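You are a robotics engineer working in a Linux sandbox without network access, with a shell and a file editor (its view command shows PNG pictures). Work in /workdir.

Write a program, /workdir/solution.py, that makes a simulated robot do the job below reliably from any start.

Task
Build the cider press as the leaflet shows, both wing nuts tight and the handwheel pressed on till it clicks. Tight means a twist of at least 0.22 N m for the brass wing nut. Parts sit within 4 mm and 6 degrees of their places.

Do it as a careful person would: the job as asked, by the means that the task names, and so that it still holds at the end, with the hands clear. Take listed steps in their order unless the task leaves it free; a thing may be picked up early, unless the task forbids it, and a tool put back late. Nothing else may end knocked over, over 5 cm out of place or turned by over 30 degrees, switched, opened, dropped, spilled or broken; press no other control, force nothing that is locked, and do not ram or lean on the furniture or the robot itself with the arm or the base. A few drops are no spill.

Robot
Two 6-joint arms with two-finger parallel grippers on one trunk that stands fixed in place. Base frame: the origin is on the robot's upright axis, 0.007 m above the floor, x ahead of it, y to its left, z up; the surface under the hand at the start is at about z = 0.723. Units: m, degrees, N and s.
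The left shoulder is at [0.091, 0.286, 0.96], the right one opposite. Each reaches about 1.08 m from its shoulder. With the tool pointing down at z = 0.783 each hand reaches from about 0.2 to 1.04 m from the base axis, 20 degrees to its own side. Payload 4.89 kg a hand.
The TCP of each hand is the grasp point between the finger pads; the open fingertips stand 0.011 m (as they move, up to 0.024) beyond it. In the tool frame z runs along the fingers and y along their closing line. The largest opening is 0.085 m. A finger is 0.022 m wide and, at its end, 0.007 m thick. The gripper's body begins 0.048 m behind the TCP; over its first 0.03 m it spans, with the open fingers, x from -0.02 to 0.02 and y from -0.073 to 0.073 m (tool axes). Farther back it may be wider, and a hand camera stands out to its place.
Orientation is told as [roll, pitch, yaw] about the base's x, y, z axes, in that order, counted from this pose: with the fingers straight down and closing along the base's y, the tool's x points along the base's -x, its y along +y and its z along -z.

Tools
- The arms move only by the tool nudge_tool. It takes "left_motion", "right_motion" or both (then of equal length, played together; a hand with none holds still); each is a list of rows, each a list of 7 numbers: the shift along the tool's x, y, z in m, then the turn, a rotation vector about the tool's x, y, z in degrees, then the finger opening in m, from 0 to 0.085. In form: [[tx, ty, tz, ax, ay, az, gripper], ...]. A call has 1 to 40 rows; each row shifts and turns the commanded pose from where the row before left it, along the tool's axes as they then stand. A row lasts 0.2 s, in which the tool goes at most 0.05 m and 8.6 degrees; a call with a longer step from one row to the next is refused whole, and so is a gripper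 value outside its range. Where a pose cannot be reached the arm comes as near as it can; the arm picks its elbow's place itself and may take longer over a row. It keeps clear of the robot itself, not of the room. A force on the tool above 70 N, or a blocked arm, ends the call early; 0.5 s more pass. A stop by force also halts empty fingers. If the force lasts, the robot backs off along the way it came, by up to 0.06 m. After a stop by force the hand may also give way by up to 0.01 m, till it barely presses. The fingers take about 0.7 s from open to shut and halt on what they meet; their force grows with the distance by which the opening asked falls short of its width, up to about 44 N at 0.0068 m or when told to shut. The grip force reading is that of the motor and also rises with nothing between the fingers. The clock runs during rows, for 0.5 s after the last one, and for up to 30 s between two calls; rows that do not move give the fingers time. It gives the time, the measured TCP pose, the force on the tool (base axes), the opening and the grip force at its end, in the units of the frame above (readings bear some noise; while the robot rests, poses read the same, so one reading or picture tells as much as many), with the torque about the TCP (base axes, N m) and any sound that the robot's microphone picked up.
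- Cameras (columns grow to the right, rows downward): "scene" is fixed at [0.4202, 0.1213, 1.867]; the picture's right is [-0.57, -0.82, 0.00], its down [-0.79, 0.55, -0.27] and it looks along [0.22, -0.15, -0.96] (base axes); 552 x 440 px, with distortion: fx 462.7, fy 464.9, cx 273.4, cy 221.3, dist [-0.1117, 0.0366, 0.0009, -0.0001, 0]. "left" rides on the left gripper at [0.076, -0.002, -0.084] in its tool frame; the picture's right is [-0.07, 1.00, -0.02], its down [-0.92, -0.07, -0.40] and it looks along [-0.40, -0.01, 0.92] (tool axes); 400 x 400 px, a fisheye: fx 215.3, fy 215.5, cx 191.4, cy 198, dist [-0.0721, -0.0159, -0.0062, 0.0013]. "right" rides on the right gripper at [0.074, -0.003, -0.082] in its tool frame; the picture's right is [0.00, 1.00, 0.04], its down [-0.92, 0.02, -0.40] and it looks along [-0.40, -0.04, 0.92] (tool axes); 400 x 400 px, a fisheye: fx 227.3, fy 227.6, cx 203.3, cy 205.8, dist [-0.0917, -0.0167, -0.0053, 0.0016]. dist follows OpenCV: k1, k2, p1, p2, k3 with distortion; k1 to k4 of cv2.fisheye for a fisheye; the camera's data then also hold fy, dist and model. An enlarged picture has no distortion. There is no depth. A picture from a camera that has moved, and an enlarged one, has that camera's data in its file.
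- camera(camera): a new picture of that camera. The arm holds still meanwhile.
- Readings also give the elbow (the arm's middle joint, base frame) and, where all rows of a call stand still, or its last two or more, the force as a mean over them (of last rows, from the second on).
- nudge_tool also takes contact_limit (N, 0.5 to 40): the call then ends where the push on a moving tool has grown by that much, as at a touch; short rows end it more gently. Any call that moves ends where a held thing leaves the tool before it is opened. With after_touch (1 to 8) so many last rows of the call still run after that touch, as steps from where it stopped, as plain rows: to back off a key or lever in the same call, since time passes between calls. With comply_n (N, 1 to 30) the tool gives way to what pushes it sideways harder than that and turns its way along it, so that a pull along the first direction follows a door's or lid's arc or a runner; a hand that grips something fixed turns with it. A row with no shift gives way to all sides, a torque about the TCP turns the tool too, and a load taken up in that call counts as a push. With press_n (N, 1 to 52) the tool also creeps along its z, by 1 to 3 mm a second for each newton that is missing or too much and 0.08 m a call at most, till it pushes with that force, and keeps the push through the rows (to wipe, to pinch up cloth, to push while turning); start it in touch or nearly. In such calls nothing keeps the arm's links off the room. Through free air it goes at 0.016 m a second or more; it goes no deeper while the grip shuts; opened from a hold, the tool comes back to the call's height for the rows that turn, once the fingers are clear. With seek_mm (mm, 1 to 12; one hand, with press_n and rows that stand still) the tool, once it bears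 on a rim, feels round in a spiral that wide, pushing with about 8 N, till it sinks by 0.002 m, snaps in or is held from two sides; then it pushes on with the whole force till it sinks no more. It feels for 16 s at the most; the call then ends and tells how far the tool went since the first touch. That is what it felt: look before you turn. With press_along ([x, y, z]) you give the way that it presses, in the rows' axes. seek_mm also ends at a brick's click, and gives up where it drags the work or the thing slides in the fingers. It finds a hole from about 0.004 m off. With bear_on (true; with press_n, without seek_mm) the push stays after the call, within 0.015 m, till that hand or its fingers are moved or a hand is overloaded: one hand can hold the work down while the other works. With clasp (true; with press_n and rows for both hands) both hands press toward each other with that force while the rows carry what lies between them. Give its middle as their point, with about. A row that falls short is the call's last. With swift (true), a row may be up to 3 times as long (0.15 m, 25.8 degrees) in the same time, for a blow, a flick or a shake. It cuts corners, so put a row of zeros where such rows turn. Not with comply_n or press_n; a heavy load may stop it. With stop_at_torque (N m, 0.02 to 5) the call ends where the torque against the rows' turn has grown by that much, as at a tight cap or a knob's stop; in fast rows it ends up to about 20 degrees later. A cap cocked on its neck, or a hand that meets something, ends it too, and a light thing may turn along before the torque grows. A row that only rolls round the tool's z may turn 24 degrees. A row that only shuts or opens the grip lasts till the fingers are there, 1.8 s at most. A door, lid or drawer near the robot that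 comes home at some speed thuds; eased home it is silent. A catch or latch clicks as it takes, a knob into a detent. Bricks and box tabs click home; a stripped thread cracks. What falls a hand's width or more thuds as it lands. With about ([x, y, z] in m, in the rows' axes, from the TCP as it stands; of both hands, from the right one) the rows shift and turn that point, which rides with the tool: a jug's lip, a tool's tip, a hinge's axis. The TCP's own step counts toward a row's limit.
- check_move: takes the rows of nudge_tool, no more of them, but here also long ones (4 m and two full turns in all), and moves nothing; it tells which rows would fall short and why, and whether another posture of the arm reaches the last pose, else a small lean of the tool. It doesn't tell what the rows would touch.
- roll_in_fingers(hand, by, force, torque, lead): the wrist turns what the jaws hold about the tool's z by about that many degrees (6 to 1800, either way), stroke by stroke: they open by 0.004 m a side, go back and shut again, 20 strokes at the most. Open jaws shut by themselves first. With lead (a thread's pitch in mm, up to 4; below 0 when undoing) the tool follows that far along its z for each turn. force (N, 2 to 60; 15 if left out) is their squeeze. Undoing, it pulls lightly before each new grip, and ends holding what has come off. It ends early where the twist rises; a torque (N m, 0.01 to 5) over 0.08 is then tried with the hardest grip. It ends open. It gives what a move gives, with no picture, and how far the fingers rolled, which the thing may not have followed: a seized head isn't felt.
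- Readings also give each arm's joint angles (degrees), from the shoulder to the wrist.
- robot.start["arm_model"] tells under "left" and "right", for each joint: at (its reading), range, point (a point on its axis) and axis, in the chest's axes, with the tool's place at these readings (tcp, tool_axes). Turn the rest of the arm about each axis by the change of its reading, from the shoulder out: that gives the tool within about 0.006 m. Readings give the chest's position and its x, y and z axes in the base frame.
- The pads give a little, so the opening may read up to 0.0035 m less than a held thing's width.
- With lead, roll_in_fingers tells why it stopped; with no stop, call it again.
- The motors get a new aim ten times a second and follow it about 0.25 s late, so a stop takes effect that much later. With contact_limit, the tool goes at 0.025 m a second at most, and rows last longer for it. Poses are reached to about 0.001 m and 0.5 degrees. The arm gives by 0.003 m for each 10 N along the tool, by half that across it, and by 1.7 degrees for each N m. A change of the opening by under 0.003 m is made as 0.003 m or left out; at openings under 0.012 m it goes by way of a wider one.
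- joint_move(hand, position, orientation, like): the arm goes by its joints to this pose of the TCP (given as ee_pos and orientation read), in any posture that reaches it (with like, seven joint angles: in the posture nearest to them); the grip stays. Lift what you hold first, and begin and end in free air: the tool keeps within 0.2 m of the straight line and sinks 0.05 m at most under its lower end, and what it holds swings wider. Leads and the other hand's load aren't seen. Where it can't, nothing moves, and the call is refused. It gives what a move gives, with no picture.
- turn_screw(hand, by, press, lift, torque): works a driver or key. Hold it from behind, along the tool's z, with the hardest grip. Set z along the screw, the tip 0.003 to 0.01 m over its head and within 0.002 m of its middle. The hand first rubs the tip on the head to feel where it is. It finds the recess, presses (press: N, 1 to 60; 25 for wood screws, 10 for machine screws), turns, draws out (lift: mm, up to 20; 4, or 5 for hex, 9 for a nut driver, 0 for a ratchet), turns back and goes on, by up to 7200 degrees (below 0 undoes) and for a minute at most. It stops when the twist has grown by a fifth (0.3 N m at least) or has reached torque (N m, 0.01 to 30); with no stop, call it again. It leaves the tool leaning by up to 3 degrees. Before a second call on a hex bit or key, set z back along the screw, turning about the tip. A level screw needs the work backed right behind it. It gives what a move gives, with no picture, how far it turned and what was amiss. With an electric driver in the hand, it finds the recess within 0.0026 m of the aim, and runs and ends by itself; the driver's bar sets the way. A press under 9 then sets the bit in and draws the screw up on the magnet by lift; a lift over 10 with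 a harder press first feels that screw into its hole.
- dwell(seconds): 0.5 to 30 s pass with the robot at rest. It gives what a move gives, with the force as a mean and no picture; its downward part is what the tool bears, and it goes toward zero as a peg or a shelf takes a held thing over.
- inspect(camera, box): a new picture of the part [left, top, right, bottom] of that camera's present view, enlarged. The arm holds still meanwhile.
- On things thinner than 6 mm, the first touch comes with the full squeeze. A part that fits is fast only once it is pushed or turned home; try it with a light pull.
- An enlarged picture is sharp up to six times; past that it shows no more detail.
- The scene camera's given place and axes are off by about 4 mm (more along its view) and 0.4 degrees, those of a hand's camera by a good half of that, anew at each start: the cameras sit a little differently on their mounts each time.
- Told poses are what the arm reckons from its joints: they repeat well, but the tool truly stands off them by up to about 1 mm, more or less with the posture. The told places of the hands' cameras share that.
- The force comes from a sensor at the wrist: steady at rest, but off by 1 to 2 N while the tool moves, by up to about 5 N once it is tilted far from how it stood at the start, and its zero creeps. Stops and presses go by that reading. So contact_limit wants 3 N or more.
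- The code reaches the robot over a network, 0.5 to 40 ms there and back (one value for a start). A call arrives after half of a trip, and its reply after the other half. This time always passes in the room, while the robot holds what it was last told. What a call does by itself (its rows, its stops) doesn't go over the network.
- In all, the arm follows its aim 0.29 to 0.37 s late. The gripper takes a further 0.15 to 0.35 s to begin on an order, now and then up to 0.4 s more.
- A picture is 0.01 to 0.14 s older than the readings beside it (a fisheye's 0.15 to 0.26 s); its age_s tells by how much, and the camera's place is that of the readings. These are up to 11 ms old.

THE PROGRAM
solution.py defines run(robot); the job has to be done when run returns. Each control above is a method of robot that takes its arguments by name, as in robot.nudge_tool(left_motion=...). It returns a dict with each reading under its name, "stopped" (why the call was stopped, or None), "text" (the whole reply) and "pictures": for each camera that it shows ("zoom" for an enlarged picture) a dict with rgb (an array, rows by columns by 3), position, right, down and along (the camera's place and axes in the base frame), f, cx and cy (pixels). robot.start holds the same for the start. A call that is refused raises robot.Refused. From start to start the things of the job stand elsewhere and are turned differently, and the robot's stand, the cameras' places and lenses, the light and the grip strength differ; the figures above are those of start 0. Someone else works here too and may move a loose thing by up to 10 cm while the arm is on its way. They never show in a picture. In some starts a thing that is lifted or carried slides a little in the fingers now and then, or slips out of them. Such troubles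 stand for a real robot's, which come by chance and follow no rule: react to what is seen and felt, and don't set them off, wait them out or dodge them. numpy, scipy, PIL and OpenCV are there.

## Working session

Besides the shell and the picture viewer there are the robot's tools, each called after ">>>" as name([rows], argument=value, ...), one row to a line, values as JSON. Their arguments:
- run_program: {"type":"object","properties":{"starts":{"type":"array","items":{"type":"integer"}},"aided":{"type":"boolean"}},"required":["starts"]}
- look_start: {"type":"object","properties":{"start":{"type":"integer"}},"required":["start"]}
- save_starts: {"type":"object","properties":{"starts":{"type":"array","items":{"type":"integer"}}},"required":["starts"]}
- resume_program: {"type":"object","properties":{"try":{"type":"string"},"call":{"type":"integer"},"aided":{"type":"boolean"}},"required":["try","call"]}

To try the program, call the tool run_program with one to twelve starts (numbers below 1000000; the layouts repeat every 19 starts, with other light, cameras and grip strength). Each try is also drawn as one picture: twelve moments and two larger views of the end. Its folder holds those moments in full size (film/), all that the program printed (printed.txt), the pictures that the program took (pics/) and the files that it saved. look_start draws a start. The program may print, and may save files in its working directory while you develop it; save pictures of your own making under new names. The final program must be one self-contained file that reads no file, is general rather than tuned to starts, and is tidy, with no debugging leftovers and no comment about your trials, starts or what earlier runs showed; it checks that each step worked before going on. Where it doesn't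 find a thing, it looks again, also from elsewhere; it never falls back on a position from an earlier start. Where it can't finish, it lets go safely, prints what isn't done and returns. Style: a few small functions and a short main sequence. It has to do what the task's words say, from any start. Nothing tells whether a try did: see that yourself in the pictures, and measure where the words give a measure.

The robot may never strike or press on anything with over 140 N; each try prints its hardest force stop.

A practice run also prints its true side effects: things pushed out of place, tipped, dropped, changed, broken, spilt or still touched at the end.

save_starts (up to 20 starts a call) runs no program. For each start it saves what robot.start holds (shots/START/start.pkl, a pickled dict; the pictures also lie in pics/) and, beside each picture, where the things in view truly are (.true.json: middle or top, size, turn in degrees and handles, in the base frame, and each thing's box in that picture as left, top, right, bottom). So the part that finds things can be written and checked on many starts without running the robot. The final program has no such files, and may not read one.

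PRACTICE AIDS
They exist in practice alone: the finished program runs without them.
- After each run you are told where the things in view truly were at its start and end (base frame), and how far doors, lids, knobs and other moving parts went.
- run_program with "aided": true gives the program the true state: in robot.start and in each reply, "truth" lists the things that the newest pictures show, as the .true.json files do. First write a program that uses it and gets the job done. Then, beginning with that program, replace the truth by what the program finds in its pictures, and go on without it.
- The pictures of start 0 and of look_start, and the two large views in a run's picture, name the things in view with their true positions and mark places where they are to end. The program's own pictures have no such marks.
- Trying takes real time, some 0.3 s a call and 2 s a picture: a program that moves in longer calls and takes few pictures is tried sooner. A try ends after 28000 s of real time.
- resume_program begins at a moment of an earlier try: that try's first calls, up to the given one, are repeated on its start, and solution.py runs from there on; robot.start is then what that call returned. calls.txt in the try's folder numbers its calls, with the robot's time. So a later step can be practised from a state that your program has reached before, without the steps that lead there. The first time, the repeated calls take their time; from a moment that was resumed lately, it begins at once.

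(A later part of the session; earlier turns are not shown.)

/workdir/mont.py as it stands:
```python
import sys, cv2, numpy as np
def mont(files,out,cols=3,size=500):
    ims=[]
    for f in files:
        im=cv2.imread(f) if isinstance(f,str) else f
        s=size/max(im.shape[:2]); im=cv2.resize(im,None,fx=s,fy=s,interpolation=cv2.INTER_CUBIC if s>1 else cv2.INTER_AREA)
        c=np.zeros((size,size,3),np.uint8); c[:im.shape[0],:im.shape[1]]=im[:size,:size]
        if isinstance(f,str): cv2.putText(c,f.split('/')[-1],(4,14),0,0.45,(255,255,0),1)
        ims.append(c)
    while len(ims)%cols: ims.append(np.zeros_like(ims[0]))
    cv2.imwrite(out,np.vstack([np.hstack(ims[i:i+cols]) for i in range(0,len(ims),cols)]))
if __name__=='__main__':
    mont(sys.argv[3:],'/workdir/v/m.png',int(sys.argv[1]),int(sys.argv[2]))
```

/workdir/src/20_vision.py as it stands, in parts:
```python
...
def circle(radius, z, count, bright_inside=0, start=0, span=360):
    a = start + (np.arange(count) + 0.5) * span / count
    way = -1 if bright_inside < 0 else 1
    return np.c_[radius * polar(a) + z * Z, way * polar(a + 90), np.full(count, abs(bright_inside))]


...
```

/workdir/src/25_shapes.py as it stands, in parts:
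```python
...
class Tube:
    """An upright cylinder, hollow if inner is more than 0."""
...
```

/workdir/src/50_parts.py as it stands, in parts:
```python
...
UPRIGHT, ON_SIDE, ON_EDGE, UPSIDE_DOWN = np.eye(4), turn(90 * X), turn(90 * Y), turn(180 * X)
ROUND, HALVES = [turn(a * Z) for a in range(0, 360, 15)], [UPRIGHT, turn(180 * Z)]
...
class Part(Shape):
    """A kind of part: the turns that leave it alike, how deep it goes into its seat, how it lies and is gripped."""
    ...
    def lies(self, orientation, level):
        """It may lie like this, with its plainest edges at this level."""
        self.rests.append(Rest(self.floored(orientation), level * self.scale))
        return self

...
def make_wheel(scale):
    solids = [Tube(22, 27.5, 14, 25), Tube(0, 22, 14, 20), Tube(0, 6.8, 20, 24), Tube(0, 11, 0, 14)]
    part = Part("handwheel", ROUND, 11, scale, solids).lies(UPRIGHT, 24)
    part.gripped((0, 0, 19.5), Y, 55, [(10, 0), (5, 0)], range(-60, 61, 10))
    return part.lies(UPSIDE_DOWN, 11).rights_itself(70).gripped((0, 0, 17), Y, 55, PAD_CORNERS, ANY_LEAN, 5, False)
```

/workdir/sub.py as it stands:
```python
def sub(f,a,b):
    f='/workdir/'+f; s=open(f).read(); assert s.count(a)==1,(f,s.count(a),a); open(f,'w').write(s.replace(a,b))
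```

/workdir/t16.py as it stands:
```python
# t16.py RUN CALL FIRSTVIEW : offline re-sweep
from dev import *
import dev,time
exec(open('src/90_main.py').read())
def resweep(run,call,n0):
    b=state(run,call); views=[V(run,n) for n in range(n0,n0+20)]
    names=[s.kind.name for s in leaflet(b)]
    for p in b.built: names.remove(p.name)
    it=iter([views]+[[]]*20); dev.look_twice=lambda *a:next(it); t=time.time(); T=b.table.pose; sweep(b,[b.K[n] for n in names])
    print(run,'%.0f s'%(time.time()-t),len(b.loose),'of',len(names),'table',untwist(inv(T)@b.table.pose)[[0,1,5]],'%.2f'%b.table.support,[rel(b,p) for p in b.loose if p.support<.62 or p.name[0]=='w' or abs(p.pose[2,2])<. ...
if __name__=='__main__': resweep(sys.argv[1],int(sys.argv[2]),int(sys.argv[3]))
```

```bash
cd /workdir && cat src/60_plan.py src/90_main.py
```

```text
# ---------------------------------------------------------------- planning

Move = namedtuple("Move", "cost arm grip part start goal")
BACK = shift(-60 * Z)
SPARE_SPOTS = (-70, 135), (-60, 375), (65, 150), (65, 240), (65, 330), (130, 270)


class Room:
    """The free room between the things on the table."""

    def __init__(self, bench, but=None):
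        self.furniture = bench.table, bench.surroundings
        self.points = np.vstack([thing.cloud for thing in bench.things(but)])
        self.tree = cKDTree(self.points)

    def to_furniture(self, points):
        return min(piece.gap(points, 80).min() for piece in self.furniture)

    def gap(self, points):
        return min(self.tree.query(points, distance_upper_bound=80)[0].min(), self.to_furniture(points))

    def clearance(self, arm, pose, opening):
        fingers, camera = hand(opening).at(pose), CAMERA.at(pose)
        return min(self.to_furniture(fingers.cloud) + 1.5, fingers.gap(self.points).min(),
                   self.to_furniture(camera.cloud) - 5, camera.gap(self.points).min() - 5,
                   self.gap(arm.bones(pose)) - 55)

    def clearances(self, arm, part, grip):
        """Those met as the open hand comes to the part, and as the shut one rises with it."""
        pose = part.pose @ grip.pose
        for back in range(0, 61, 15):
            yield self.clearance(arm, pose @ shift(-back * Z), grip.opening)
            yield 8 * hand(grip.opening).at(pose @ shift(-back * Z)).gap(part.cloud).min()
        for raised in arm.ascent(pose, 125):
            yield self.clearance(arm, raised, grip.width) + 2
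            if norm(raised[:2, 3] - pose[:2, 3]) > 1:
                yield self.gap(part.at(raised @ inv(grip.pose)).cloud)

    def lets_pass(self, arm, pose, margin):
        if arm.held and self.gap(arm.load(pose).cloud) < margin:
            return False
        return self.clearance(arm, pose, round(arm.width if arm.held else arm.opening)) > margin

    def route(self, arm, goal, margin):
        """The ways up from the hand and from the goal, to the least height at which the way between them is free."""
        for height in max(arm.aim[2, 3], goal[2, 3]) + np.arange(0, 300, 20):
            up, down = (arm.ascent(pose, height - pose[2, 3]) for pose in (arm.aim, goal))
            if all(self.lets_pass(arm, pose, margin) for pose in up[-1:] + arm.path(up[-1], down[-1], 1.6 * margin)):
                break
        return up, down


def travel(bench, arm, goal):
    """Takes the hand up, across and down to the goal; with a part, it feels its way down."""
    if norm(untwist(inv(goal) @ arm.at)) > 2:
        up, down = Room(bench).route(arm, goal, 15)
        if arm.held:
            arm.go(*up, up[-1], down[-1])
            arm.go(*down[::-1], rest=2, contact_limit=10)
        else:
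            arm.go(*up, up[-1], down[-1], *down[::-1], rest=2)


def watch(bench, arm, pose):
    arm.opening = OPEN
    travel(bench, arm, pose)


def leave_edge(bench, arm):
    """Carries a part that stood near the table's front edge to the middle of the board, no higher than need be."""
    way = 60 - apply(inv(bench.table.pose), arm.load(arm.aim).middle)[0]
    if way > 20:
        up, down = Room(bench).route(arm, shift(way * bench.table.pose[:3, 0] + 25 * Z) @ arm.aim, 8)
        arm.go(*up, up[-1], up[-1], down[-1], pace=30)


def call(bench, point):
    """The arm that is nearer to the point; the other one makes way."""
    idle = bench.other(bench.nearer(point))
    travel(bench, idle, idle.home)
    return bench.other(idle)


def awkwardness(arm, poses, lift):
    """What it costs to bring the hand to these poses and to lift it straight up from there."""
    tilt, spin = angle(poses[..., :3, 2], -Z), abs(arm.spin(poses))
    stretch = np.max([arm.stretch(p) for p in (poses, shift(lift * Z) @ poses)], 0)
    cost = tilt / 10 + (tilt / 30) ** 2 + (spin / 120) ** 2 + np.maximum(stretch - 780, 0) / 10
    return np.where((tilt < 72) & (spin < 165) & (stretch < STRETCH), cost, np.inf)


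def misses(bench, poses):
    """How often a grip has failed at about each of these poses."""
    return sum((abs(abs(inv(missed) @ poses) - np.eye(4)) < [0.3, 0.3, 0.3, 5]).all((-1, -2)) for missed in bench.missed)


def best_end(room, arm, part, grip, poses, costs, limit):
    """Of these poses of the part, the one at which the hand has the easiest time: (cost, pose)."""
    best = limit, None
    for index in np.argsort(costs):
        if costs[index] >= best[0]:
            break
        cost = 0
        for clearance in room.clearances(arm, part.at(poses[index]), grip):
            cost = max(cost, costs[index] + np.interp(clearance, [-1, 1.5, 2, 3, 6], [120, 30, 4, 2, 0]))
            if cost >= best[0]:
                break
        else:
            best = cost, poses[index]
    return best


def best_move(bench, parts, grips, goals, limit):
    """The easiest way to bring one of these like parts to one of the goals (pose, cost) in a single grip, or None."""
    best, kind = Move(limit, *[None] * 5), parts[0]
    holds, doubts = np.array([[grip.pose] for grip in grips]), np.array([[grip.cost] for grip in grips])
    ends, tolls = map(np.array, zip(*[(pose @ alike, cost) for pose, cost in goals for alike in kind.turns]))
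    rooms, options = {part: Room(bench, part) for part in parts + [None]}, []
    placing = cache(lambda arm, g: awkwardness(arm, ends @ holds[g], kind.entry + 8) + tolls)
    best_goal = cache(lambda arm, g: best_end(rooms[None], arm, kind, grips[g], ends, placing(arm, g), best.cost))
    for part, arm in product(parts, bench.arms):
        poses, way = part.pose @ kind.turns @ holds, norm(part.middle - ends[tolls.argmin(), :3, 3])
        in_front = min(max(other.middle[0] for other in parts) - part.middle[0], 150)
        taking = awkwardness(arm, poses, 30) + doubts + 12 * misses(bench, poses) + way / 100 + in_front / 15
        options += [(taking[g].min() + placing(arm, g).min(), part, arm, g, taking[g])
                    for g in np.flatnonzero(taking.min(1) < np.inf)]
    for least, part, arm, g, taking in sorted(options, key=lambda option: option[0]):
        if least + 1 >= best.cost:
            break
        cost, start = best_end(rooms[part], arm, kind, grips[g], part.pose @ kind.turns, taking, best.cost)
        if cost < best.cost and cost + best_goal(arm, g)[0] < best.cost:
            best = Move(cost + best_goal(arm, g)[0], arm, grips[g], part, start, best_goal(arm, g)[1])
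    return best if best.arm else None


def spare_places(bench, kind, lie):
    """Poses in which a part could be put down on a free spot of the board, with the cost of a crowded spot."""
    room = Room(bench)
    spots = [(x, side * y, 0) for x, y in SPARE_SPOTS for side in (1, -1)]
    yaws = [0] if len(kind.turns) == len(ROUND) and lie[2, 2] > 0.99 else range(-165, 180, 30)
    parts = [kind.at(bench.table.pose @ shift(spot) @ turn(yaw * Z) @ lie) for spot, yaw in product(spots, yaws)]
    return [(part.pose, max(90 - room.tree.query(part.middle + 70 * Z)[0], 0) / 4) for part in parts
            if room.tree.query(part.cloud)[0].min() > 12 and room.to_furniture(part.cloud + Z) > 0]


def onward(bench, kind, start, goal):
    """About what it costs to bring a part from there to the goal with a firm grip."""
    holds = np.array([[grip.pose] for grip in kind.grips if grip.firm and grip.cost < 12])
    return min(sum(awkwardness(arm, pose @ kind.turns @ holds, 30).min(1) for pose in (start, goal)).min()
               for arm in bench.arms)


def detours(bench, part, goal):
    """Places to put a part down on its way to the goal, with their costs: first upright ones, then lying ones."""
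    yield [(pose, cost + 2 * onward(bench, part, pose @ inv(landing), goal) + 10 * (1 - landing[2, 2]))
           for landing in part.landings for pose, cost in spare_places(bench, part, landing)]
    lies = [(rest.pose, 4) for rest in part.rests[1:]] + [(part.floored(turn(untwist(part.pose)[3:])), 12)]
    yield [(pose, cost + norm(pose[:3, 3] - goal[:3, 3]) / 100 + 4 * pose[0, 2] + toll)
           for lie, toll in lies for pose, cost in spare_places(bench, part, lie)]


def plan(bench, parts, goal, fair):
    """The next move toward the goal, and whether it gets there or only to a place from which another grip can.

    A move that costs more than what is fair is the last resort."""
    parts = sorted(parts, key=lambda part: norm(part.middle - goal[:3, 3]))
    for limit in (fair, 120):
        if move := best_move(bench, parts, [grip for grip in parts[0].grips if grip.firm], [(goal, 0)], limit):
            return move, True
        for part in parts:
            for places, allowance in zip(detours(bench, part, goal), (15, 0)):
                if move := places and best_move(bench, [part], part.grips, places, limit + allowance):
                    return move, False
    return None, False


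def way_into_open(bench, part):
    """A level shift along which the part can slide, and after which there is room for a finger all round it."""
    around, compass = bench.things(part) + [bench.table], polar(np.arange(0, 360, 10))
    blocked = lambda way: any(thing.gap(part.cloud + way + 2 * Z).min() < -0.5 for thing in around)

    def cost(way):
        crowding = 3 * sum(map(blocked, spaced(0 * Z, way, 8))) + sum(map(blocked, way + 12 * compass[::4]))
        end = part.middle + way
        return crowding + 99 * off_table(bench, end) + norm(way) / 50 + abs(end[0] - bench.table.pose[0, 3] - 40) / 40

    return min(np.vstack([length * compass for length in (15, 30, 60, 100, 150)]), key=cost)


def way_out(bench, move):
    """The move, turned aside to a spare place or else back to where the part came from."""
    places = spare_places(bench, move.part, UPRIGHT) + [(move.start, 20)]
    poses, tolls = map(np.array, zip(*[(pose @ alike, cost) for pose, cost in places for alike in move.part.turns]))
    costs = awkwardness(move.arm, poses @ move.grip.pose, 30) + tolls
    return move._replace(goal=best_end(Room(bench), move.arm, move.part, move.grip, poses, costs, np.inf)[1])


# ---------------------------------------------------------------- the job

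Step = namedtuple("Step", "kind seat fasten", defaults=[None])


def leaflet(bench):
    """The leaflet's steps, one for each part; of the staves' pockets, those hardest to reach come first."""
    scale, far_arm = bench.base.scale, bench.other(bench.nearer(bench.base.middle))
    place = lambda point, yaw=0: shift(scale * point) @ turn(yaw * Z)
    pockets = [place(55.25 * polar(a) + TRAY_FLOOR * Z, a + 90) for a in range(15, 360, 30)]
    pockets.sort(key=lambda pocket: -norm((bench.base.pose @ pocket)[:3, 3] - far_arm.shoulder))
    stave, nut = make_stave(scale), make_nut(scale)
    return [Step(make_hoop(scale), place(TRAY_FLOOR * Z)),
            Step(make_plate(scale), place(TRAY_FLOOR * Z)),
            *[Step(stave, pocket) for pocket in pockets],
            Step(make_top_hoop(scale), place((TRAY_FLOOR + 100 - 13.4) * Z)),
            Step(make_beam(scale), place((POST_SHOULDER - 31.2) * Z, 90)),
            *[Step(nut, place(y * Y + (POST_TIP - 4.5) * Z, 90), tighten) for y in (POST_OUT, -POST_OUT)],
            Step(make_wheel(scale), place((POST_SHOULDER + 47.8) * Z), press_home)]


def fit_part(bench, step, count):
    """Does one step; with fewer than this count of its parts lying about, one may be in the seat already."""
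    part = len(named(well_seen(bench.loose), step.kind.name)) < count and seated(bench, step, press_views(bench), 0.46)
    if not part and any(carry(bench, step, fair) for fair in (35, 35, 45, 65, 90, 120)):
        part = seated(bench, step, press_views(bench), 0.36)
    if not part:
        raise Trouble(f"the {step.kind.name} isn't in its place")
    if step.fasten:
        step.fasten(bench, part)
    bench.built.append(part)


def free_hands(bench):
    """Lowers what a hand still holds till it rests, and lets go."""
    for arm in bench.arms:
        if arm.held:
            arm.move(shift((bench.table.pose - arm.aim)[2, 3] * Z) @ arm.aim, pace=5, contact_limit=4)
        if arm.opening < OPEN:
            let_go(arm, min(arm.width + 12, OPEN))


def build(bench, steps):
    """Works the steps off the list; after a mishap it frees the hands and looks over the table anew."""
    for _ in range(15):
        with reported():
            sweep(bench, [step.kind for step in steps])
            while steps:
                fit_part(bench, steps[0], sum(step.kind is steps[0].kind for step in steps))
                steps.pop(0)
            return
        with reported():
            free_hands(bench)


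def run(robot):
    bench = Bench(robot)
    with reported():
        survey(bench)
    if not bench.base:
        return print("Not done: all of the leaflet's steps")
    steps = leaflet(bench)
    with reported():
        draw_near(bench)
    build(bench, steps)
    for arm in bench.arms:
        with reported():
            travel(bench, arm, arm.home)
    print("Not done: " + ", ".join(step.kind.name for step in steps) if steps else "The press is built.")
```

```bash
cd /workdir && cat src/70_job.py
```

```text
# ---------------------------------------------------------------- handling parts

TIGHT = 0.4


def draw_near(bench):
    """Where the far pockets are out of easy reach, hooks the shut fingers into the ring and pulls the base a little."""
    base, arm = bench.base, bench.nearer(bench.base.middle)
    above = np.array([base.pose @ shift(55 * polar(a) + 136 * Z) @ DOWN for a in range(0, 360, 10)])
    pull = min(np.min([a.stretch(above) for a in bench.arms], 0).max() - STRETCH + 15, 38)
    if pull > 12:
        hook = base.pose @ shift((26 + tip_depth(0)) * Z) @ DOWN
        arm.grip(0)
        travel(bench, arm, hook)
        arm.move(hook @ shift((45 * base.scale - 11 + pull) * X), pace=4, rest=2)
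        bench.base = base.at(base.pose @ shift(-pull * X))
        arm.go(hook @ shift(pull * X), rest=2)
        arm.go(*arm.ascent(arm.aim, 100))


def take(bench, move):
    """Picks the part up, after a last look that it is still there."""
    arm, grip, part = move.arm, move.grip, move.part.at(move.start)
    travel(bench, bench.other(arm), bench.other(arm).home)
    arm.opening = grip.opening
    travel(bench, arm, arm.ascent(part.pose @ grip.pose @ BACK, 0)[0])
    part = part.refined([arm.look(part.cloud, 10)], [2, 2, 0.3, 0.3, 0.3, 2], (4, 3, 2), bench.cover(move.part))
    if part.support < 0.35:
        raise Trouble(f"the {part.name} isn't where it was")
    pose = part.pose @ grip.pose
    arm.move(pose @ shift(-30 * Z), pose, contact_limit=6)
    if norm(arm.at[:3, 3] - pose[:3, 3]) < 3:
        arm.grip(0)
    if not -2.5 < arm.width - grip.width < 2:
        bench.missed.append(pose)
        raise Trouble(f"the fingers didn't get the {part.name}")
    arm.held = part.at(inv(grip.pose))


def let_go(arm, opening):
    arm.grip(opening)
    arm.held = None
    arm.move(*[arm.ascent(arm.aim @ shift(-back * Z), 0)[0] for back in (20, 40, 60)])


def set_down(bench, move):
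    """Puts the held part down on the board."""
    arm = move.arm
    pose = move.goal @ inv(arm.held.pose)
    travel(bench, bench.other(arm), bench.other(arm).home)
    travel(bench, arm, shift(15 * Z) @ pose)
    arm.move(shift(-4 * Z) @ pose, pace=2, contact_limit=4)
    tips_up = move.goal[2, 2] > move.part.landings[-1][2, 2] - 0.01
    bench.loose.append(move.part.at(frame(move.goal[:3, 3], Z, move.goal[:3, 0]) if tips_up else move.goal))
    let_go(arm, move.grip.opening)


def tease(bench, part):
    """Presses the shut fingertips on a part that no hand can grip, and draws it into the open."""
    arm, room = call(bench, part.middle), Room(bench, part)
    heights = part.cloud @ (Z + 0.1 * polar(137.5 * len(bench.missed)))
    top = part.cloud[heights > heights.max() - 2.5].mean(0)
    poses = [arm.posed(top - tip_depth(0) * z, z, spin) for spin in range(-90, 91, 15)
             for z in [unit(lean * X - Z) for lean in (0, 0.25, 0.5, 0.8)]]
    pose = min(poses, key=lambda pose: awkwardness(arm, pose, 30) - 5 * min(room.clearance(arm, pose, 0), 6))
    bench.missed.append(pose)
    arm.grip(0)
    travel(bench, arm, shift(20 * Z) @ pose)
    arm.move(shift(-25 * Z) @ pose, pace=1.2, contact_limit=3)
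    arm.move(shift(way_into_open(bench, part)) @ arm.aim, pace=4, contact_limit=6)
    part.pose = shift((arm.at - pose)[:3, 3] * [1, 1, 0]) @ part.pose
    arm.move(*arm.ascent(arm.aim, 60))


def lookout(bench, arm, swing=0):
    """A pose from which this hand's camera sees the press from the side, swung outward round it by so much."""
    middle = apply(bench.base.pose, 100 * Z)
    return shift(middle) @ turn(-arm.side * swing * Z) @ shift(-middle) @ arm.viewpoint(middle, 430, 60)


def measure(bench, arm):
    """Finds with both hands' cameras how the held part sits in the fingers; returns how far the hand truly is off.

    The twelve numbers fitted are the shifts of this hand and of the other one, and the part's play in the fingers."""
    part, cover = arm.load(arm.at), bench.cover()
    views = [a.look(part.cloud, 25) for a in (arm, bench.other(arm))]
    exact = [bench.base] + named(bench.built, "screw beam")
    press = {v: np.vstack([thing.outline(v, bench.cover(thing) + [part]) for thing in exact]) for v in views}
    camera = lambda x, view: shift(-x[:3] if view is views[0] else -x[3:6])
    posed = lambda x: shift(x[:3]) @ arm.at @ twist(x[6:]) @ arm.held.pose

    def fitted(slide, tilt):
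        x = np.r_[np.zeros(6), -slide * arm.at[2, :3], tilt * Y]
        for reaches in ((4, 3, 2), (1.5, 1, 0.8)):
            held = {v: moved(inv(posed(x)), part.at(posed(x)).outline(v, cover)) for v in views}
            outline_of = lambda x, v: moved(camera(x, v), np.vstack([press[v], moved(posed(x), held[v])]))
            x, _ = fit(views, outline_of, [0.8] * 6 + [3, 0.3, 3, 1, 3, 1], reaches, x)
        return np.mean([support(v, moved(camera(x, v) @ posed(x), held[v])) for v in views]), x

    fits = map(fitted, (0, 4, 8, 12, 1, 1), (0, 0, 0, 0, 4, -4))
    share, x = max(fits, key=lambda found: found[0] - 0.005 * norm(found[1][6:9]) - 0.03 * norm(found[1][9:]))
    if share < 0.3:
        raise Trouble(f"the {part.name} isn't over the press as it should be")
    arm.held = part.at(twist(x[6:]) @ arm.held.pose)
    return shift(x[:3])


def seat(bench, move):
    """Lowers the held part into its seat; where it stands on the rim, lifts it and tries a little beside."""
    arm, hover, threaded = move.arm, shift((move.part.entry + 7) * Z), move.part.name == "wing nut"
    goal = move.goal @ turn(threaded * (arm.spin(move.goal @ move.grip.pose) + 100) * Z)
    leave_edge(bench, arm)
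    travel(bench, arm, arm.ascent(hover @ goal @ inv(arm.held.pose), 8)[-1])
    lookouts = [lookout(bench, bench.other(arm), swing) for swing in (0, 50, 25)]
    lookouts.sort(key=lambda pose: -min(abs(pose[:3, 2] @ arm.at[:3, 1]), 0.5))
    for attempt in range(10):
        watch(bench, bench.other(arm), lookouts[attempt // 2 % 2])
        error = measure(bench, arm)
        pose = shift(0.55 * attempt ** 0.5 * polar(137.5 * attempt)) @ inv(error) @ goal @ inv(arm.held.pose)
        arm.go(hover @ pose, pace=8, rest=2)
        arm.go(hover @ pose)
        arm.move(shift(-8 * Z) @ pose, pace=2, contact_limit=5)
        if threaded:
            arm.play([arm.aim] * 3, press_n=5, comply_n=1.5)
            arm.roll(180, 10, press_n=4, comply_n=1.5, stop_at_torque=0.12)
        if arm.at[2, 3] < pose[2, 3] + min(4, move.part.entry / 2):
            return let_go(arm, move.grip.opening)
        arm.go(shift(5 * Z) @ arm.aim, hover @ pose, pace=8)
    raise Trouble(f"the {move.part.name} doesn't go in")


def carry(bench, step, fair):
    """Brings a part one grip nearer to its seat; tells whether it is there."""
    goal, parts = bench.base.pose @ step.seat, named(bench.loose, step.kind.name)
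    in_the_way = [part for part in parts if norm(part.middle[:2] - bench.base.pose[:2, 3]) < 90]
    if not (parts := in_the_way or well_seen(parts) or parts):
        raise Trouble(f"no {step.kind.name} is in sight")
    move = parts[1:] and plan(bench, parts, goal, fair)[0]
    part = examine(bench, move.part if move else parts[0])
    move, final = plan(bench, [part], goal, fair)
    if not move:
        return tease(bench, part)
    take(bench, move)
    bench.loose.remove(move.part)
    try:
        (seat if final else set_down)(bench, move)
    finally:
        if move.arm.held:
            set_down(bench, way_out(bench, move))
    return final


def press_views(bench):
    """Views of the whole press from both hands; they also tell whether its base has crept."""
    views = []
    for arm in bench.arms:
        watch(bench, arm, lookout(bench, arm))
    for arm in bench.arms:
        views.append(arm.look(np.vstack([bench.base.cloud, apply(bench.base.pose, 250 * Z)])))
    relocate(bench, views)
    for view in views:
        view.pose[:3, 3] -= align(view, bench.base.outline(view, bench.cover(bench.base)), 1.5, (3, 2, 1))[0]
    return views


def seated(bench, step, views, least):
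    """The step's part, if at least this share of its outline shows in its seat."""
    plays = [UPRIGHT] if step.kind.name != "wing nut" else [
        shift(-z * Z) @ turn(a * Z) for z in (1, 4, 7) for a in range(0, 180, 15)]
    parts = [step.kind.at(bench.base.pose @ step.seat @ play) for play in plays]
    cover = [thing for thing in bench.cover() if norm(thing.middle - parts[0].middle) > 10]
    part = plainest(part.refined(views, [0.7, 0.7, 1, 1, 1, 3], (3, 2), cover) for part in parts)
    return part if part.support >= least else None


def tighten(bench, nut):
    """Turns the wing nut down its stud, half a turn with each grip, till it is tight."""
    grip, arm = nut.grips[0], bench.nearer(nut.middle)
    start = min(nut.pose @ nut.turns, key=lambda pose: abs(arm.spin(pose @ grip.pose) + 75))
    take(bench, Move(0, arm, grip, nut, start, start))
    axis = lambda: apply(arm.at, 30 * Z) + 0.1 * arm.force
    for stroke in range(20):
        before, by = axis(), min(80 - arm.spin(arm.aim), 180)
        giving = {"press_n": 4, "comply_n": 1.5} if stroke < 2 else {"comply_n": 1.5} if stroke < 4 else {}
        if arm.roll(by, 10 if stroke < 7 else 5, stop_at_torque=0.12, **giving) and twist_home(arm):
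            nut.pose = arm.at @ inv(grip.pose)
            return let_go(arm, 20)
        centre = (before + axis()) / 2
        again = frame([*centre[:2], arm.at[2, 3] - 0.3 * (stroke >= 2)], -Z, -arm.at[:3, 0])
        arm.held = None
        if arm.spin(arm.aim) > 10:
            arm.grip(52)
            arm.roll(-180, 22)
            arm.go(again)
            arm.grip(0)
    raise Trouble("the wing nut doesn't get tight")


def twist_home(arm):
    """Turns on in small steps till the twist, read at rest, says tight."""
    while arm.spin(arm.aim) < 165:
        arm.play([arm.aim @ turn(2.5 * Z)] * 3)
        if abs(arm.torque[2]) > TIGHT:
            return True
    return False


def press_home(bench, wheel):
    """Presses on the handwheel's middle with shut fingers till it clicks."""
    top = apply(wheel.pose, 24 * wheel.scale * Z)
    arm, clicked = call(bench, top), False
    pose = arm.posed(top + tip_depth(0) * Z, -Z, 0)
    arm.grip(0)
    travel(bench, arm, shift(15 * Z) @ pose)
    arm.move(shift(-5 * Z) @ pose, pace=2, contact_limit=5)
    for force in (15, 25, 35, 45, 52, 52):
        clicked = "snap" in arm.reply.get("heard", "")
        arm.play([arm.aim] * 6, press_n=force)
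        if clicked:
            break
    arm.aim = arm.at
    arm.move(*arm.ascent(arm.at, 40))
    if not clicked:
        raise Trouble("the handwheel doesn't click")
```

```bash
cd /workdir && cat bd.sh build.sh lg.sh lg2.sh && python - <<'E'
from sub import sub
sub('src/50_parts.py','''    solids = [Tube(22, 27.5, 14, 25), Tube(0, 22, 14, 20), Tube(0, 6.8, 20, 24), Tube(0, 11, 0, 14)]
    part = Part("handwheel", ROUND, 11, scale, solids).lies(UPRIGHT, 24)''','''    solids = [Tube(22, 27.5, 14, 25), Tube(0, 6.8, 20, 24), Tube(4.3, 11, 0, 13)]
    part = Part("handwheel", ROUND, 11, scale, solids, [circle(22, 20, 27)], [Tube(0, 25, 13, 20)]).lies(UPRIGHT, 24)''')
E
export OMP_NUM_THREADS=1; time python t16.py 028_start105 9999 84 2>&1 | tail -20
```

```text
./build.sh dbg.py src/90_main.py dbg2.py "$@"
#!/bin/bash
cd /workdir; cat src/[0-8]*.py "$@" > solution.py; python3 -m py_compile solution.py
#!/bin/bash
# digest of a run's logs
for d in /workdir/runs/$1*; do echo "== $(basename $d) pecks $(grep -c '  meas' $d/log.txt) steps $(grep -c ^STEP $d/log.txt) minsup exam $(grep '  exam' $d/log.txt | awk '{print $4}' | sort | head -1) take $(grep 'fit take' $d/log.txt | awk '{print $5}' | sort | head -1) seated $(grep '  seated' $d/log.txt | awk '{print $5}' | sort | head -3 | tr '\n' ' ')"; grep -B${2:-1} "^TROUBLE" $d/log.txt | grep -v "^--" | cut -c1-150 | awk '!s[$0]++' | head -${3:-12}; grep "^END" $d/log.txt; done
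#!/bin/bash
# one line per step
grep -v "fit \|base sup\|  meas\|mv seat\|  seated\|^  File\|^    " /workdir/runs/$1/log.txt | sed -e 's/#[0-9]* \[[^]]*\]//' -e 's/F \[.*Tz [^ ]*//' -e 's/spin [^ ]*//' -e 's/ real [0-9]*//' -e 's/wi[0-9]*\[[^]]*\]//g' | tr -s ' ' | awk '/^STEP|^SWEEP/{printf "\n"} {printf "%s |", $0}' | cut -c1-${2:-300}; echo
028_start105 87 s 19 of 19 table [ 0.03 -0.02  0.02] 0.40 ['oa60[-83, -304, 49, 0]', 'oa55[-76, 308, 49, 3]', 'wi70[-53, 443, -3, 90]', 'wi66[20, -177, 8, 90]', 'oa51[-19, 251, 48, 3]', 'dr66[13, 294, 11, 156]', 'oa58[275, 306, 32, 149]']
real	1m28.412s
user	1m28.076s
sys	0m1.112s
```

```bash
cd /workdir && cat t16.py; cat dbg2.py; tail -30 runs/028_start105/log.txt | cut -c1-400
```

```text
# t16.py RUN CALL FIRSTVIEW : offline re-sweep
from dev import *
import dev,time
exec(open('src/90_main.py').read())
def resweep(run,call,n0):
    b=state(run,call); views=[V(run,n) for n in range(n0,n0+20)]
    names=[s.kind.name for s in leaflet(b)]
    for p in b.built: names.remove(p.name)
    it=iter([views]+[[]]*20); dev.look_twice=lambda *a:next(it); t=time.time(); T=b.table.pose; sweep(b,[b.K[n] for n in names])
    print(run,'%.0f s'%(time.time()-t),len(b.loose),'of',len(names),'table',untwist(inv(T)@b.table.pose)[[0,1,5]],'%.2f'%b.table.support,[rel(b,p) for p in b.loose if p.support<.62 or p.name[0]=='w' or abs(p.pose[2,2])<.95]); return b,views
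if __name__=='__main__': resweep(sys.argv[1],int(sys.argv[2]),int(sys.argv[3]))
import traceback
FITS=[]; _quiet=[0]; _t0=time.time()
def wrap(owner,name,before=None,after=None):
    f=owner[name] if isinstance(owner,dict) else getattr(owner,name)
    def g(*a,**k):
        if before: before(*a,**k)
        r=f(*a,**k)
        if after: after(r,*a,**k)
        return r
    if isinstance(owner,dict): owner[name]=g
    else: setattr(owner,name,g)
G=globals(); nm=lambda p:getattr(p,'name','base')
def caller(): return next(f.name for f in traceback.extract_stack()[::-1] if f.name not in ('g','caller','<lambda>','<listcomp>','<genexpr>','move','play','go','roll','grip') and not f.name.startswith('_'))
def _ov(v,o): pickle.dump((v.project(o[:,:3]),0),open('o%03d.pkl'%v.n,'ab'))
def _ref(r,self,views,spread,reaches,others=(),pivot=None):
    c=caller()
    if c not in ('take','sweep'): return
    pv=shift(self.middle) if pivot is None else pivot
    log('  fit',c,views[0].n,'sup %.2f'%r.support,untwist(inv(pv)@r.pose@inv(self.pose)@pv).round(1)[[0,1,5]])
    if c=='take': _ov(views[0],r.outline(views[0],others))
wrap(Shape,'refined',after=_ref)
_last=[0]
wrap(G,'look_twice',after=lambda r,*a:_last.__setitem__(0,r))
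def _ex(r,b,p):
    log('  exam',_n[0]-1,'sup %.2f'%r.support,(r.middle-p.middle).round(1),'tilt %.0f'%angle(r.pose[:3,2],Z))
    for v in _last[0]: _ov(v,r.outline(v,b.cover(r)))
wrap(G,'examine',after=_ex)
_b=[0]
wrap(G,'relocate',before=lambda b,v:_b.__setitem__(0,b.base.pose),after=lambda r,b,v:log('  base sup %.2f'%b.base.support,untwist(inv(_b[0])@b.base.pose).round(1)[[0,1,5]]))
_seated=seated
def seated(b,step,views,least):
    p=_seated(b,step,views,0); log('  seated',views[0].n,p.name[:5],'sup %.2f/%.2f'%(p.support,least),untwist(inv(b.base.pose@step.seat)@p.pose).round(1))
    for v in views: _ov(v,p.outline(v,b.cover()))
    return p if p.support>=least else None
_h=[None]
def _m0(b,a):
    _h[0]=a.held and a.held.pose
    if a.held: pickle.dump((a.name,a.held.name,a.held.pose,a.width,_calls[0]),open('m%03d.pkl'%(_n[0]+1),'wb'))
_v=[]
wrap(Arm,'look',after=lambda v,*a:(_v.append(v),_v.__delitem__(slice(0,-2))))
def _m1(e,b,a):
    o=a.load(a.at).outline(_v[0],b.cover()); _ov(_v[0],o); _ov(_v[1],a.load(a.at).outline(_v[1],b.cover()))
    log('  meas',_n[0]-1,'err',e[:3,3].round(1),'held',untwist(a.held.pose@inv(_h[0])).round(1),'%.2f'%support(_v[0],o))
wrap(G,'measure',before=_m0,after=_m1)
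_print=print
def print(*a): log('TROUBLE' if a[0]=='Trouble:' else 'PRINT',*a[a[0]=='Trouble:':]); a[0]=='Trouble:' or _print(*a)
_calls=[0]
def _pl(r,arm,poses,**o):
    c=caller(); l=arm.reply; odd=[k[:40] for k in l if 'reach' in k or 'clear' in k or 'short' in k]
    why='' if not r else 'touch' if 'as much as was asked' in r else r[r.find(')')+2:][:50]
    if (o and c!='take') or r or odd or l.get('heard') or (c=='take' and arm.opening==0) or (c=='twist_home' and abs(arm.torque[2])>.38): log('  mv',c,arm.name[0],'#%d'%_calls[0],arm.at[:3,3].round(1),'dz %.1f'%(arm.at-poses[-1])[2,3],'F',arm.force,'Tz',arm.torque[2],'w %.1f'%arm.width,why,l.get('heard',''),*odd)
wrap(Arm,'play',after=_pl)
def _state(bench,tag):
    pickle.dump(dict(scale=bench.base.scale,table=bench.table.pose,base=bench.base.pose,built=[(p.name,p.pose) for p in bench.built],loose=[(p.name,p.pose) for p in bench.loose],arms=[(a.fix,a.mount,dict(a.lens,rgb=None)) for a in bench.arms],n=_n[0]),open('s%03d.pkl'%_calls[0],'wb'))
def _plan(r,bench,parts,goal,fair):
    m,final=r
    if not m: return log(' plan none',len(parts))
    a,c=m.start@m.grip.pose,m.goal@m.grip.pose
    if len(parts)==1: log(' plan',m.arm.name,'c%.0f w%d/%d tilt %.0f/%.0f spin %.0f/%.0f'%(m.cost,m.grip.width,m.grip.opening,angle(a[:3,2],-Z),angle(c[:3,2],-Z),m.arm.spin(a),m.arm.spin(c)),'from',untwist(inv(bench.table.pose)@m.start).round(),'FINAL' if final else untwist(inv(bench.table.pose)@m.goal).round())
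wrap(G,'plan',after=_plan)
wrap(G,'tease',before=lambda b,p:log(' tease',way_into_open(b,p).round()))
wrap(G,'carry',before=lambda b,s,f:(log('STEP',len(b.built),s.kind.name,'call',_calls[0],'real %.0f'%(time.time()-_t0)),_state(b,'')))
wrap(G,'sweep',before=lambda b,k:_state(b,''),after=lambda r,b,k:log('SWEEP',_n[0]-19,len(b.loose),'of',len(k),' '.join('%s%d%s'%(p.name[:2],100*p.support,np.rint(np.r_[apply(inv(b.table.pose),p.middle),angle(p.pose[:3,2],Z)]).astype(int).tolist()) for p in b.loose[::-1] if p.support<.62 or angle(p.pose[:3,2],Z)>15 or p.name[0]=='w')))
class Counted:
    def __init__(s,r): s._r=r
    def __getattr__(s,n):
        f=getattr(s._r,n)
        if n in ('start','Refused'): return f
        def g(*a,**k): _calls[0]+=1; return f(*a,**k)
        return g
_run=run
def run(robot):
    try: _run(Counted(robot))
    except Exception as e: log(traceback.format_exc()); _print('CRASH',repr(e)[:200])
    finally: log('END real %.0f'%(time.time()-_t0))
SWEEP 59 19 of 19 wi64[20, -177, 8, 90] dr64[25, 324, 12, 156] wi70[-53, 443, -3, 89]
STEP drain plate
  exam 79 sup 0.69 [ 0.5  0.2 -0.1] tilt 157
 plan none 1
 tease [-15.   0.   0.]
  mv tease l #183 [808.6 231.  809.7] dz -0.9 F [-0.9  0.1  1.6] Tz 0.05 w 0.0  
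  mv tease l #184 [793.4 230.5 809.7] dz -0.6 F [-0.2  0.9  0.6] Tz 0.05 w 0.0  
STEP drain plate
  exam 81 sup 0.67 [11.7 -3.5 -1. ] tilt 179
 plan left c42 w78/85 tilt 41/39 spin -43/-76 from [ 23. 321.  23. 150.  98.  -2.] [ 130.  270.   25. -126. -127.   -1.]
  fit take 83 sup 0.87 [ 0.3 -0.3 -0. ]
  mv take l #193 [840.  282.4 778.7] dz -0.2 F [-3.6  2.1  1.4] Tz 0.42 w 0.0  
TROUBLE the fingers didn't get the drain plate
  base sup 0.81 [ 0.1 -0.  -0. ]
  fit sweep 84 sup 0.40 [ 0. -0.  0.]
SWEEP 84 18 of 19 oa51[-19, 251, 48, 3] wi66[20, -177, 8, 90] wi70[-53, 443, -3, 90] oa55[-76, 308, 49, 3] oa58[-51, -39, 65, 19] oa60[-83, -304, 49, 0]
STEP drain plate
Traceback (most recent call last):
  File "solution.py", line 1607, in run
    try: _run(Counted(robot))
         ~~~~^^^^^^^^^^^^^^^^
  File "solution.py", line 1530, in run
    build(bench, steps)
    ~~~~~^^^^^^^^^^^^^^
  File "solution.py", line 1623, in build
    log('STEP',K.name); p=examine(bench,named(bench.loose,K.name)[0])
                                        ~~~~~~~~~~~~~~~~~~~~~~~~~^^^
IndexError: list index out of range

END real 710
```

```bash
cd /workdir && cat dev.py | head -90
```

```text
import glob, pickle, sys
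for _f in sorted(glob.glob('/workdir/src/[0-8]*.py')): exec(compile(open(_f).read(),_f,'exec'))
np.set_printoptions(precision=2,suppress=True,linewidth=170)
def L(f): return pickle.load(open(f if f.endswith('.pkl') else f+'.pkl','rb'))
def draw(v,outlines,k=2,gamma=1,cols=((255,0,255),(255,255,0),(0,255,0),(0,0,255))):
    im=cv2.resize((255*(np.asarray(v.lens['rgb'])/255)**gamma).astype(np.uint8)[:,:,::-1],None,fx=k,fy=k,interpolation=cv2.INTER_CUBIC)
    if isinstance(outlines,np.ndarray): outlines=[outlines]
    for i,E in enumerate(outlines):
        for u,w in np.clip(v.project(E[:,:3]),-5000,5000): cv2.circle(im,(int(((u+.5)*k-.5)*16),int(((w+.5)*k-.5)*16)),16,cols[i%len(cols)],-1,cv2.LINE_AA,4)
    return im
from mont import mont
def V(run,n):
    d=glob.glob(f'/workdir/runs/{run}*')[0] if not run[-1].isdigit() or '_' not in run else f'/workdir/runs/{run}'
    return View(*L(d+'/v%03d'%n))
def sheet(run,ns,cols=5,size=380):
    ims=[]
    for n in ns:
        im=np.asarray(V(run,n).lens['rgb'])[:,:,::-1].copy(); cv2.putText(im,str(n),(4,16),0,.6,(255,255,0),2); ims.append(im)
    mont(ims,'/workdir/v/m.png',cols,size)
def vray(v,u,w): return unit(v.pose[:3,:3]@[(u-v.lens['cx'])/v.lens['f'],(w-v.lens['cy'])/v.lens['f'],1])
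def tri(obs):
    A=np.zeros((3,3));b=np.zeros(3)
    for v,u,w in obs:
        d=vray(v,u,w); M=np.eye(3)-np.outer(d,d); A+=M; b+=M@v.eye
    return np.linalg.solve(A,b)
def onz(v,u,w,z): d=vray(v,u,w); return v.eye+d*(z-v.eye[2])/d[2]
def ortho(v,o,ex,ey,half,n=600,grid=5,c=(0,0),gamma=.7):
    a=(np.arange(n)+.5)/n*2*half-half; U,W=np.meshgrid(a+c[0],-a+c[1])
    im=cv2.remap((255*(np.asarray(v.lens['rgb'])/255)**gamma).astype(np.uint8)[:,:,::-1].copy(),v.project(o+U[...,None]*ex+W[...,None]*ey).astype(np.float32),None,cv2.INTER_CUBIC)
    if not grid: return im
    ov=im.copy(); ks=range(-60,61); q=lambda k:(int(round((k*grid-c[0]+half)/2/half*n-.5)),int(round((c[1]-k*grid+half)/2/half*n-.5)))
    for k in ks: cv2.line(ov,(q(k)[0],0),(q(k)[0],n),(255,255,0),1); cv2.line(ov,(0,q(k)[1]),(n,q(k)[1]),(255,255,0),1)
    im=cv2.addWeighted(im,.75,ov,.25,0)
    for k in ks: cv2.putText(im,'%g'%(k*grid),(q(k)[0]-8,10),0,.35,(255,255,255),1); cv2.putText(im,'%g'%(k*grid),(0,q(k)[1]+3),0,.35,(255,255,255),1)
    return im
class FakeArm(Arm):
    def __init__(s,name,fix,mount,lens):
        s.name=name; s.side=1 if name=='left' else -1; s.shoulder=np.array([60,420*s.side,960]); s.home=shift([350,320*s.side,1130])@DOWN
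        s.at=s.aim=s.home; s.width=s.opening=85; s.held=None; s.fix,s.mount,s.lens=fix,mount,lens
def kinds_of(scale): return {k.name:k for k in (f(scale) for f in (make_hoop,make_plate,make_stave,make_top_hoop,make_beam,make_nut,make_wheel))}
def state(run,call):
    fs=sorted(glob.glob(f'/workdir/runs/{run}/s*.pkl'),key=lambda f:abs(int(f.split('/s')[-1][:-4])-call)); s=L(fs[0]); b=Bench.__new__(Bench); K=kinds_of(s['scale'])
    b.arms=[FakeArm(n,*a) for n,a in zip(('left','right'),s['arms'])]; b.table=make_table(s['scale']).at(s['table']); b.base=make_base(s['scale']).at(s['base']); b.surroundings=make_surroundings().at(s['table'])
    b.built=[K[n].at(p) for n,p in s['built']]; b.loose=[K[n].at(p) for n,p in s['loose']]; b.K=K; b.n=s['n']; b.doubted=[]; b.missed=[]; return b
def rel(b,p): return '%s%d%s'%(p.name[:2],100*p.support,np.rint(np.r_[apply(inv(b.table.pose),p.middle),angle(p.pose[:3,2],Z)]).astype(int).tolist())
def crops(views,point,half=45,most=4):
    out=[]
    for v in views:
        u,w=v.project(point[None])[0]
        if 5<u<395 and 5<w<395:
            h=half*v.lens['f']/norm(point-v.eye); out.append(cv2.resize(cv2.getRectSubPix(np.asarray(v.lens['rgb'])[:,:,::-1].copy(),(int(2*h),int(2*h)),(float(u),float(w))),(300,300),interpolation=cv2.INTER_CUBIC))
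    return (out+[np.zeros((300,300,3),np.uint8)]*most)[:most]
```

```bash
cd /workdir && ./bd.sh && echo built
```

```text
built
```

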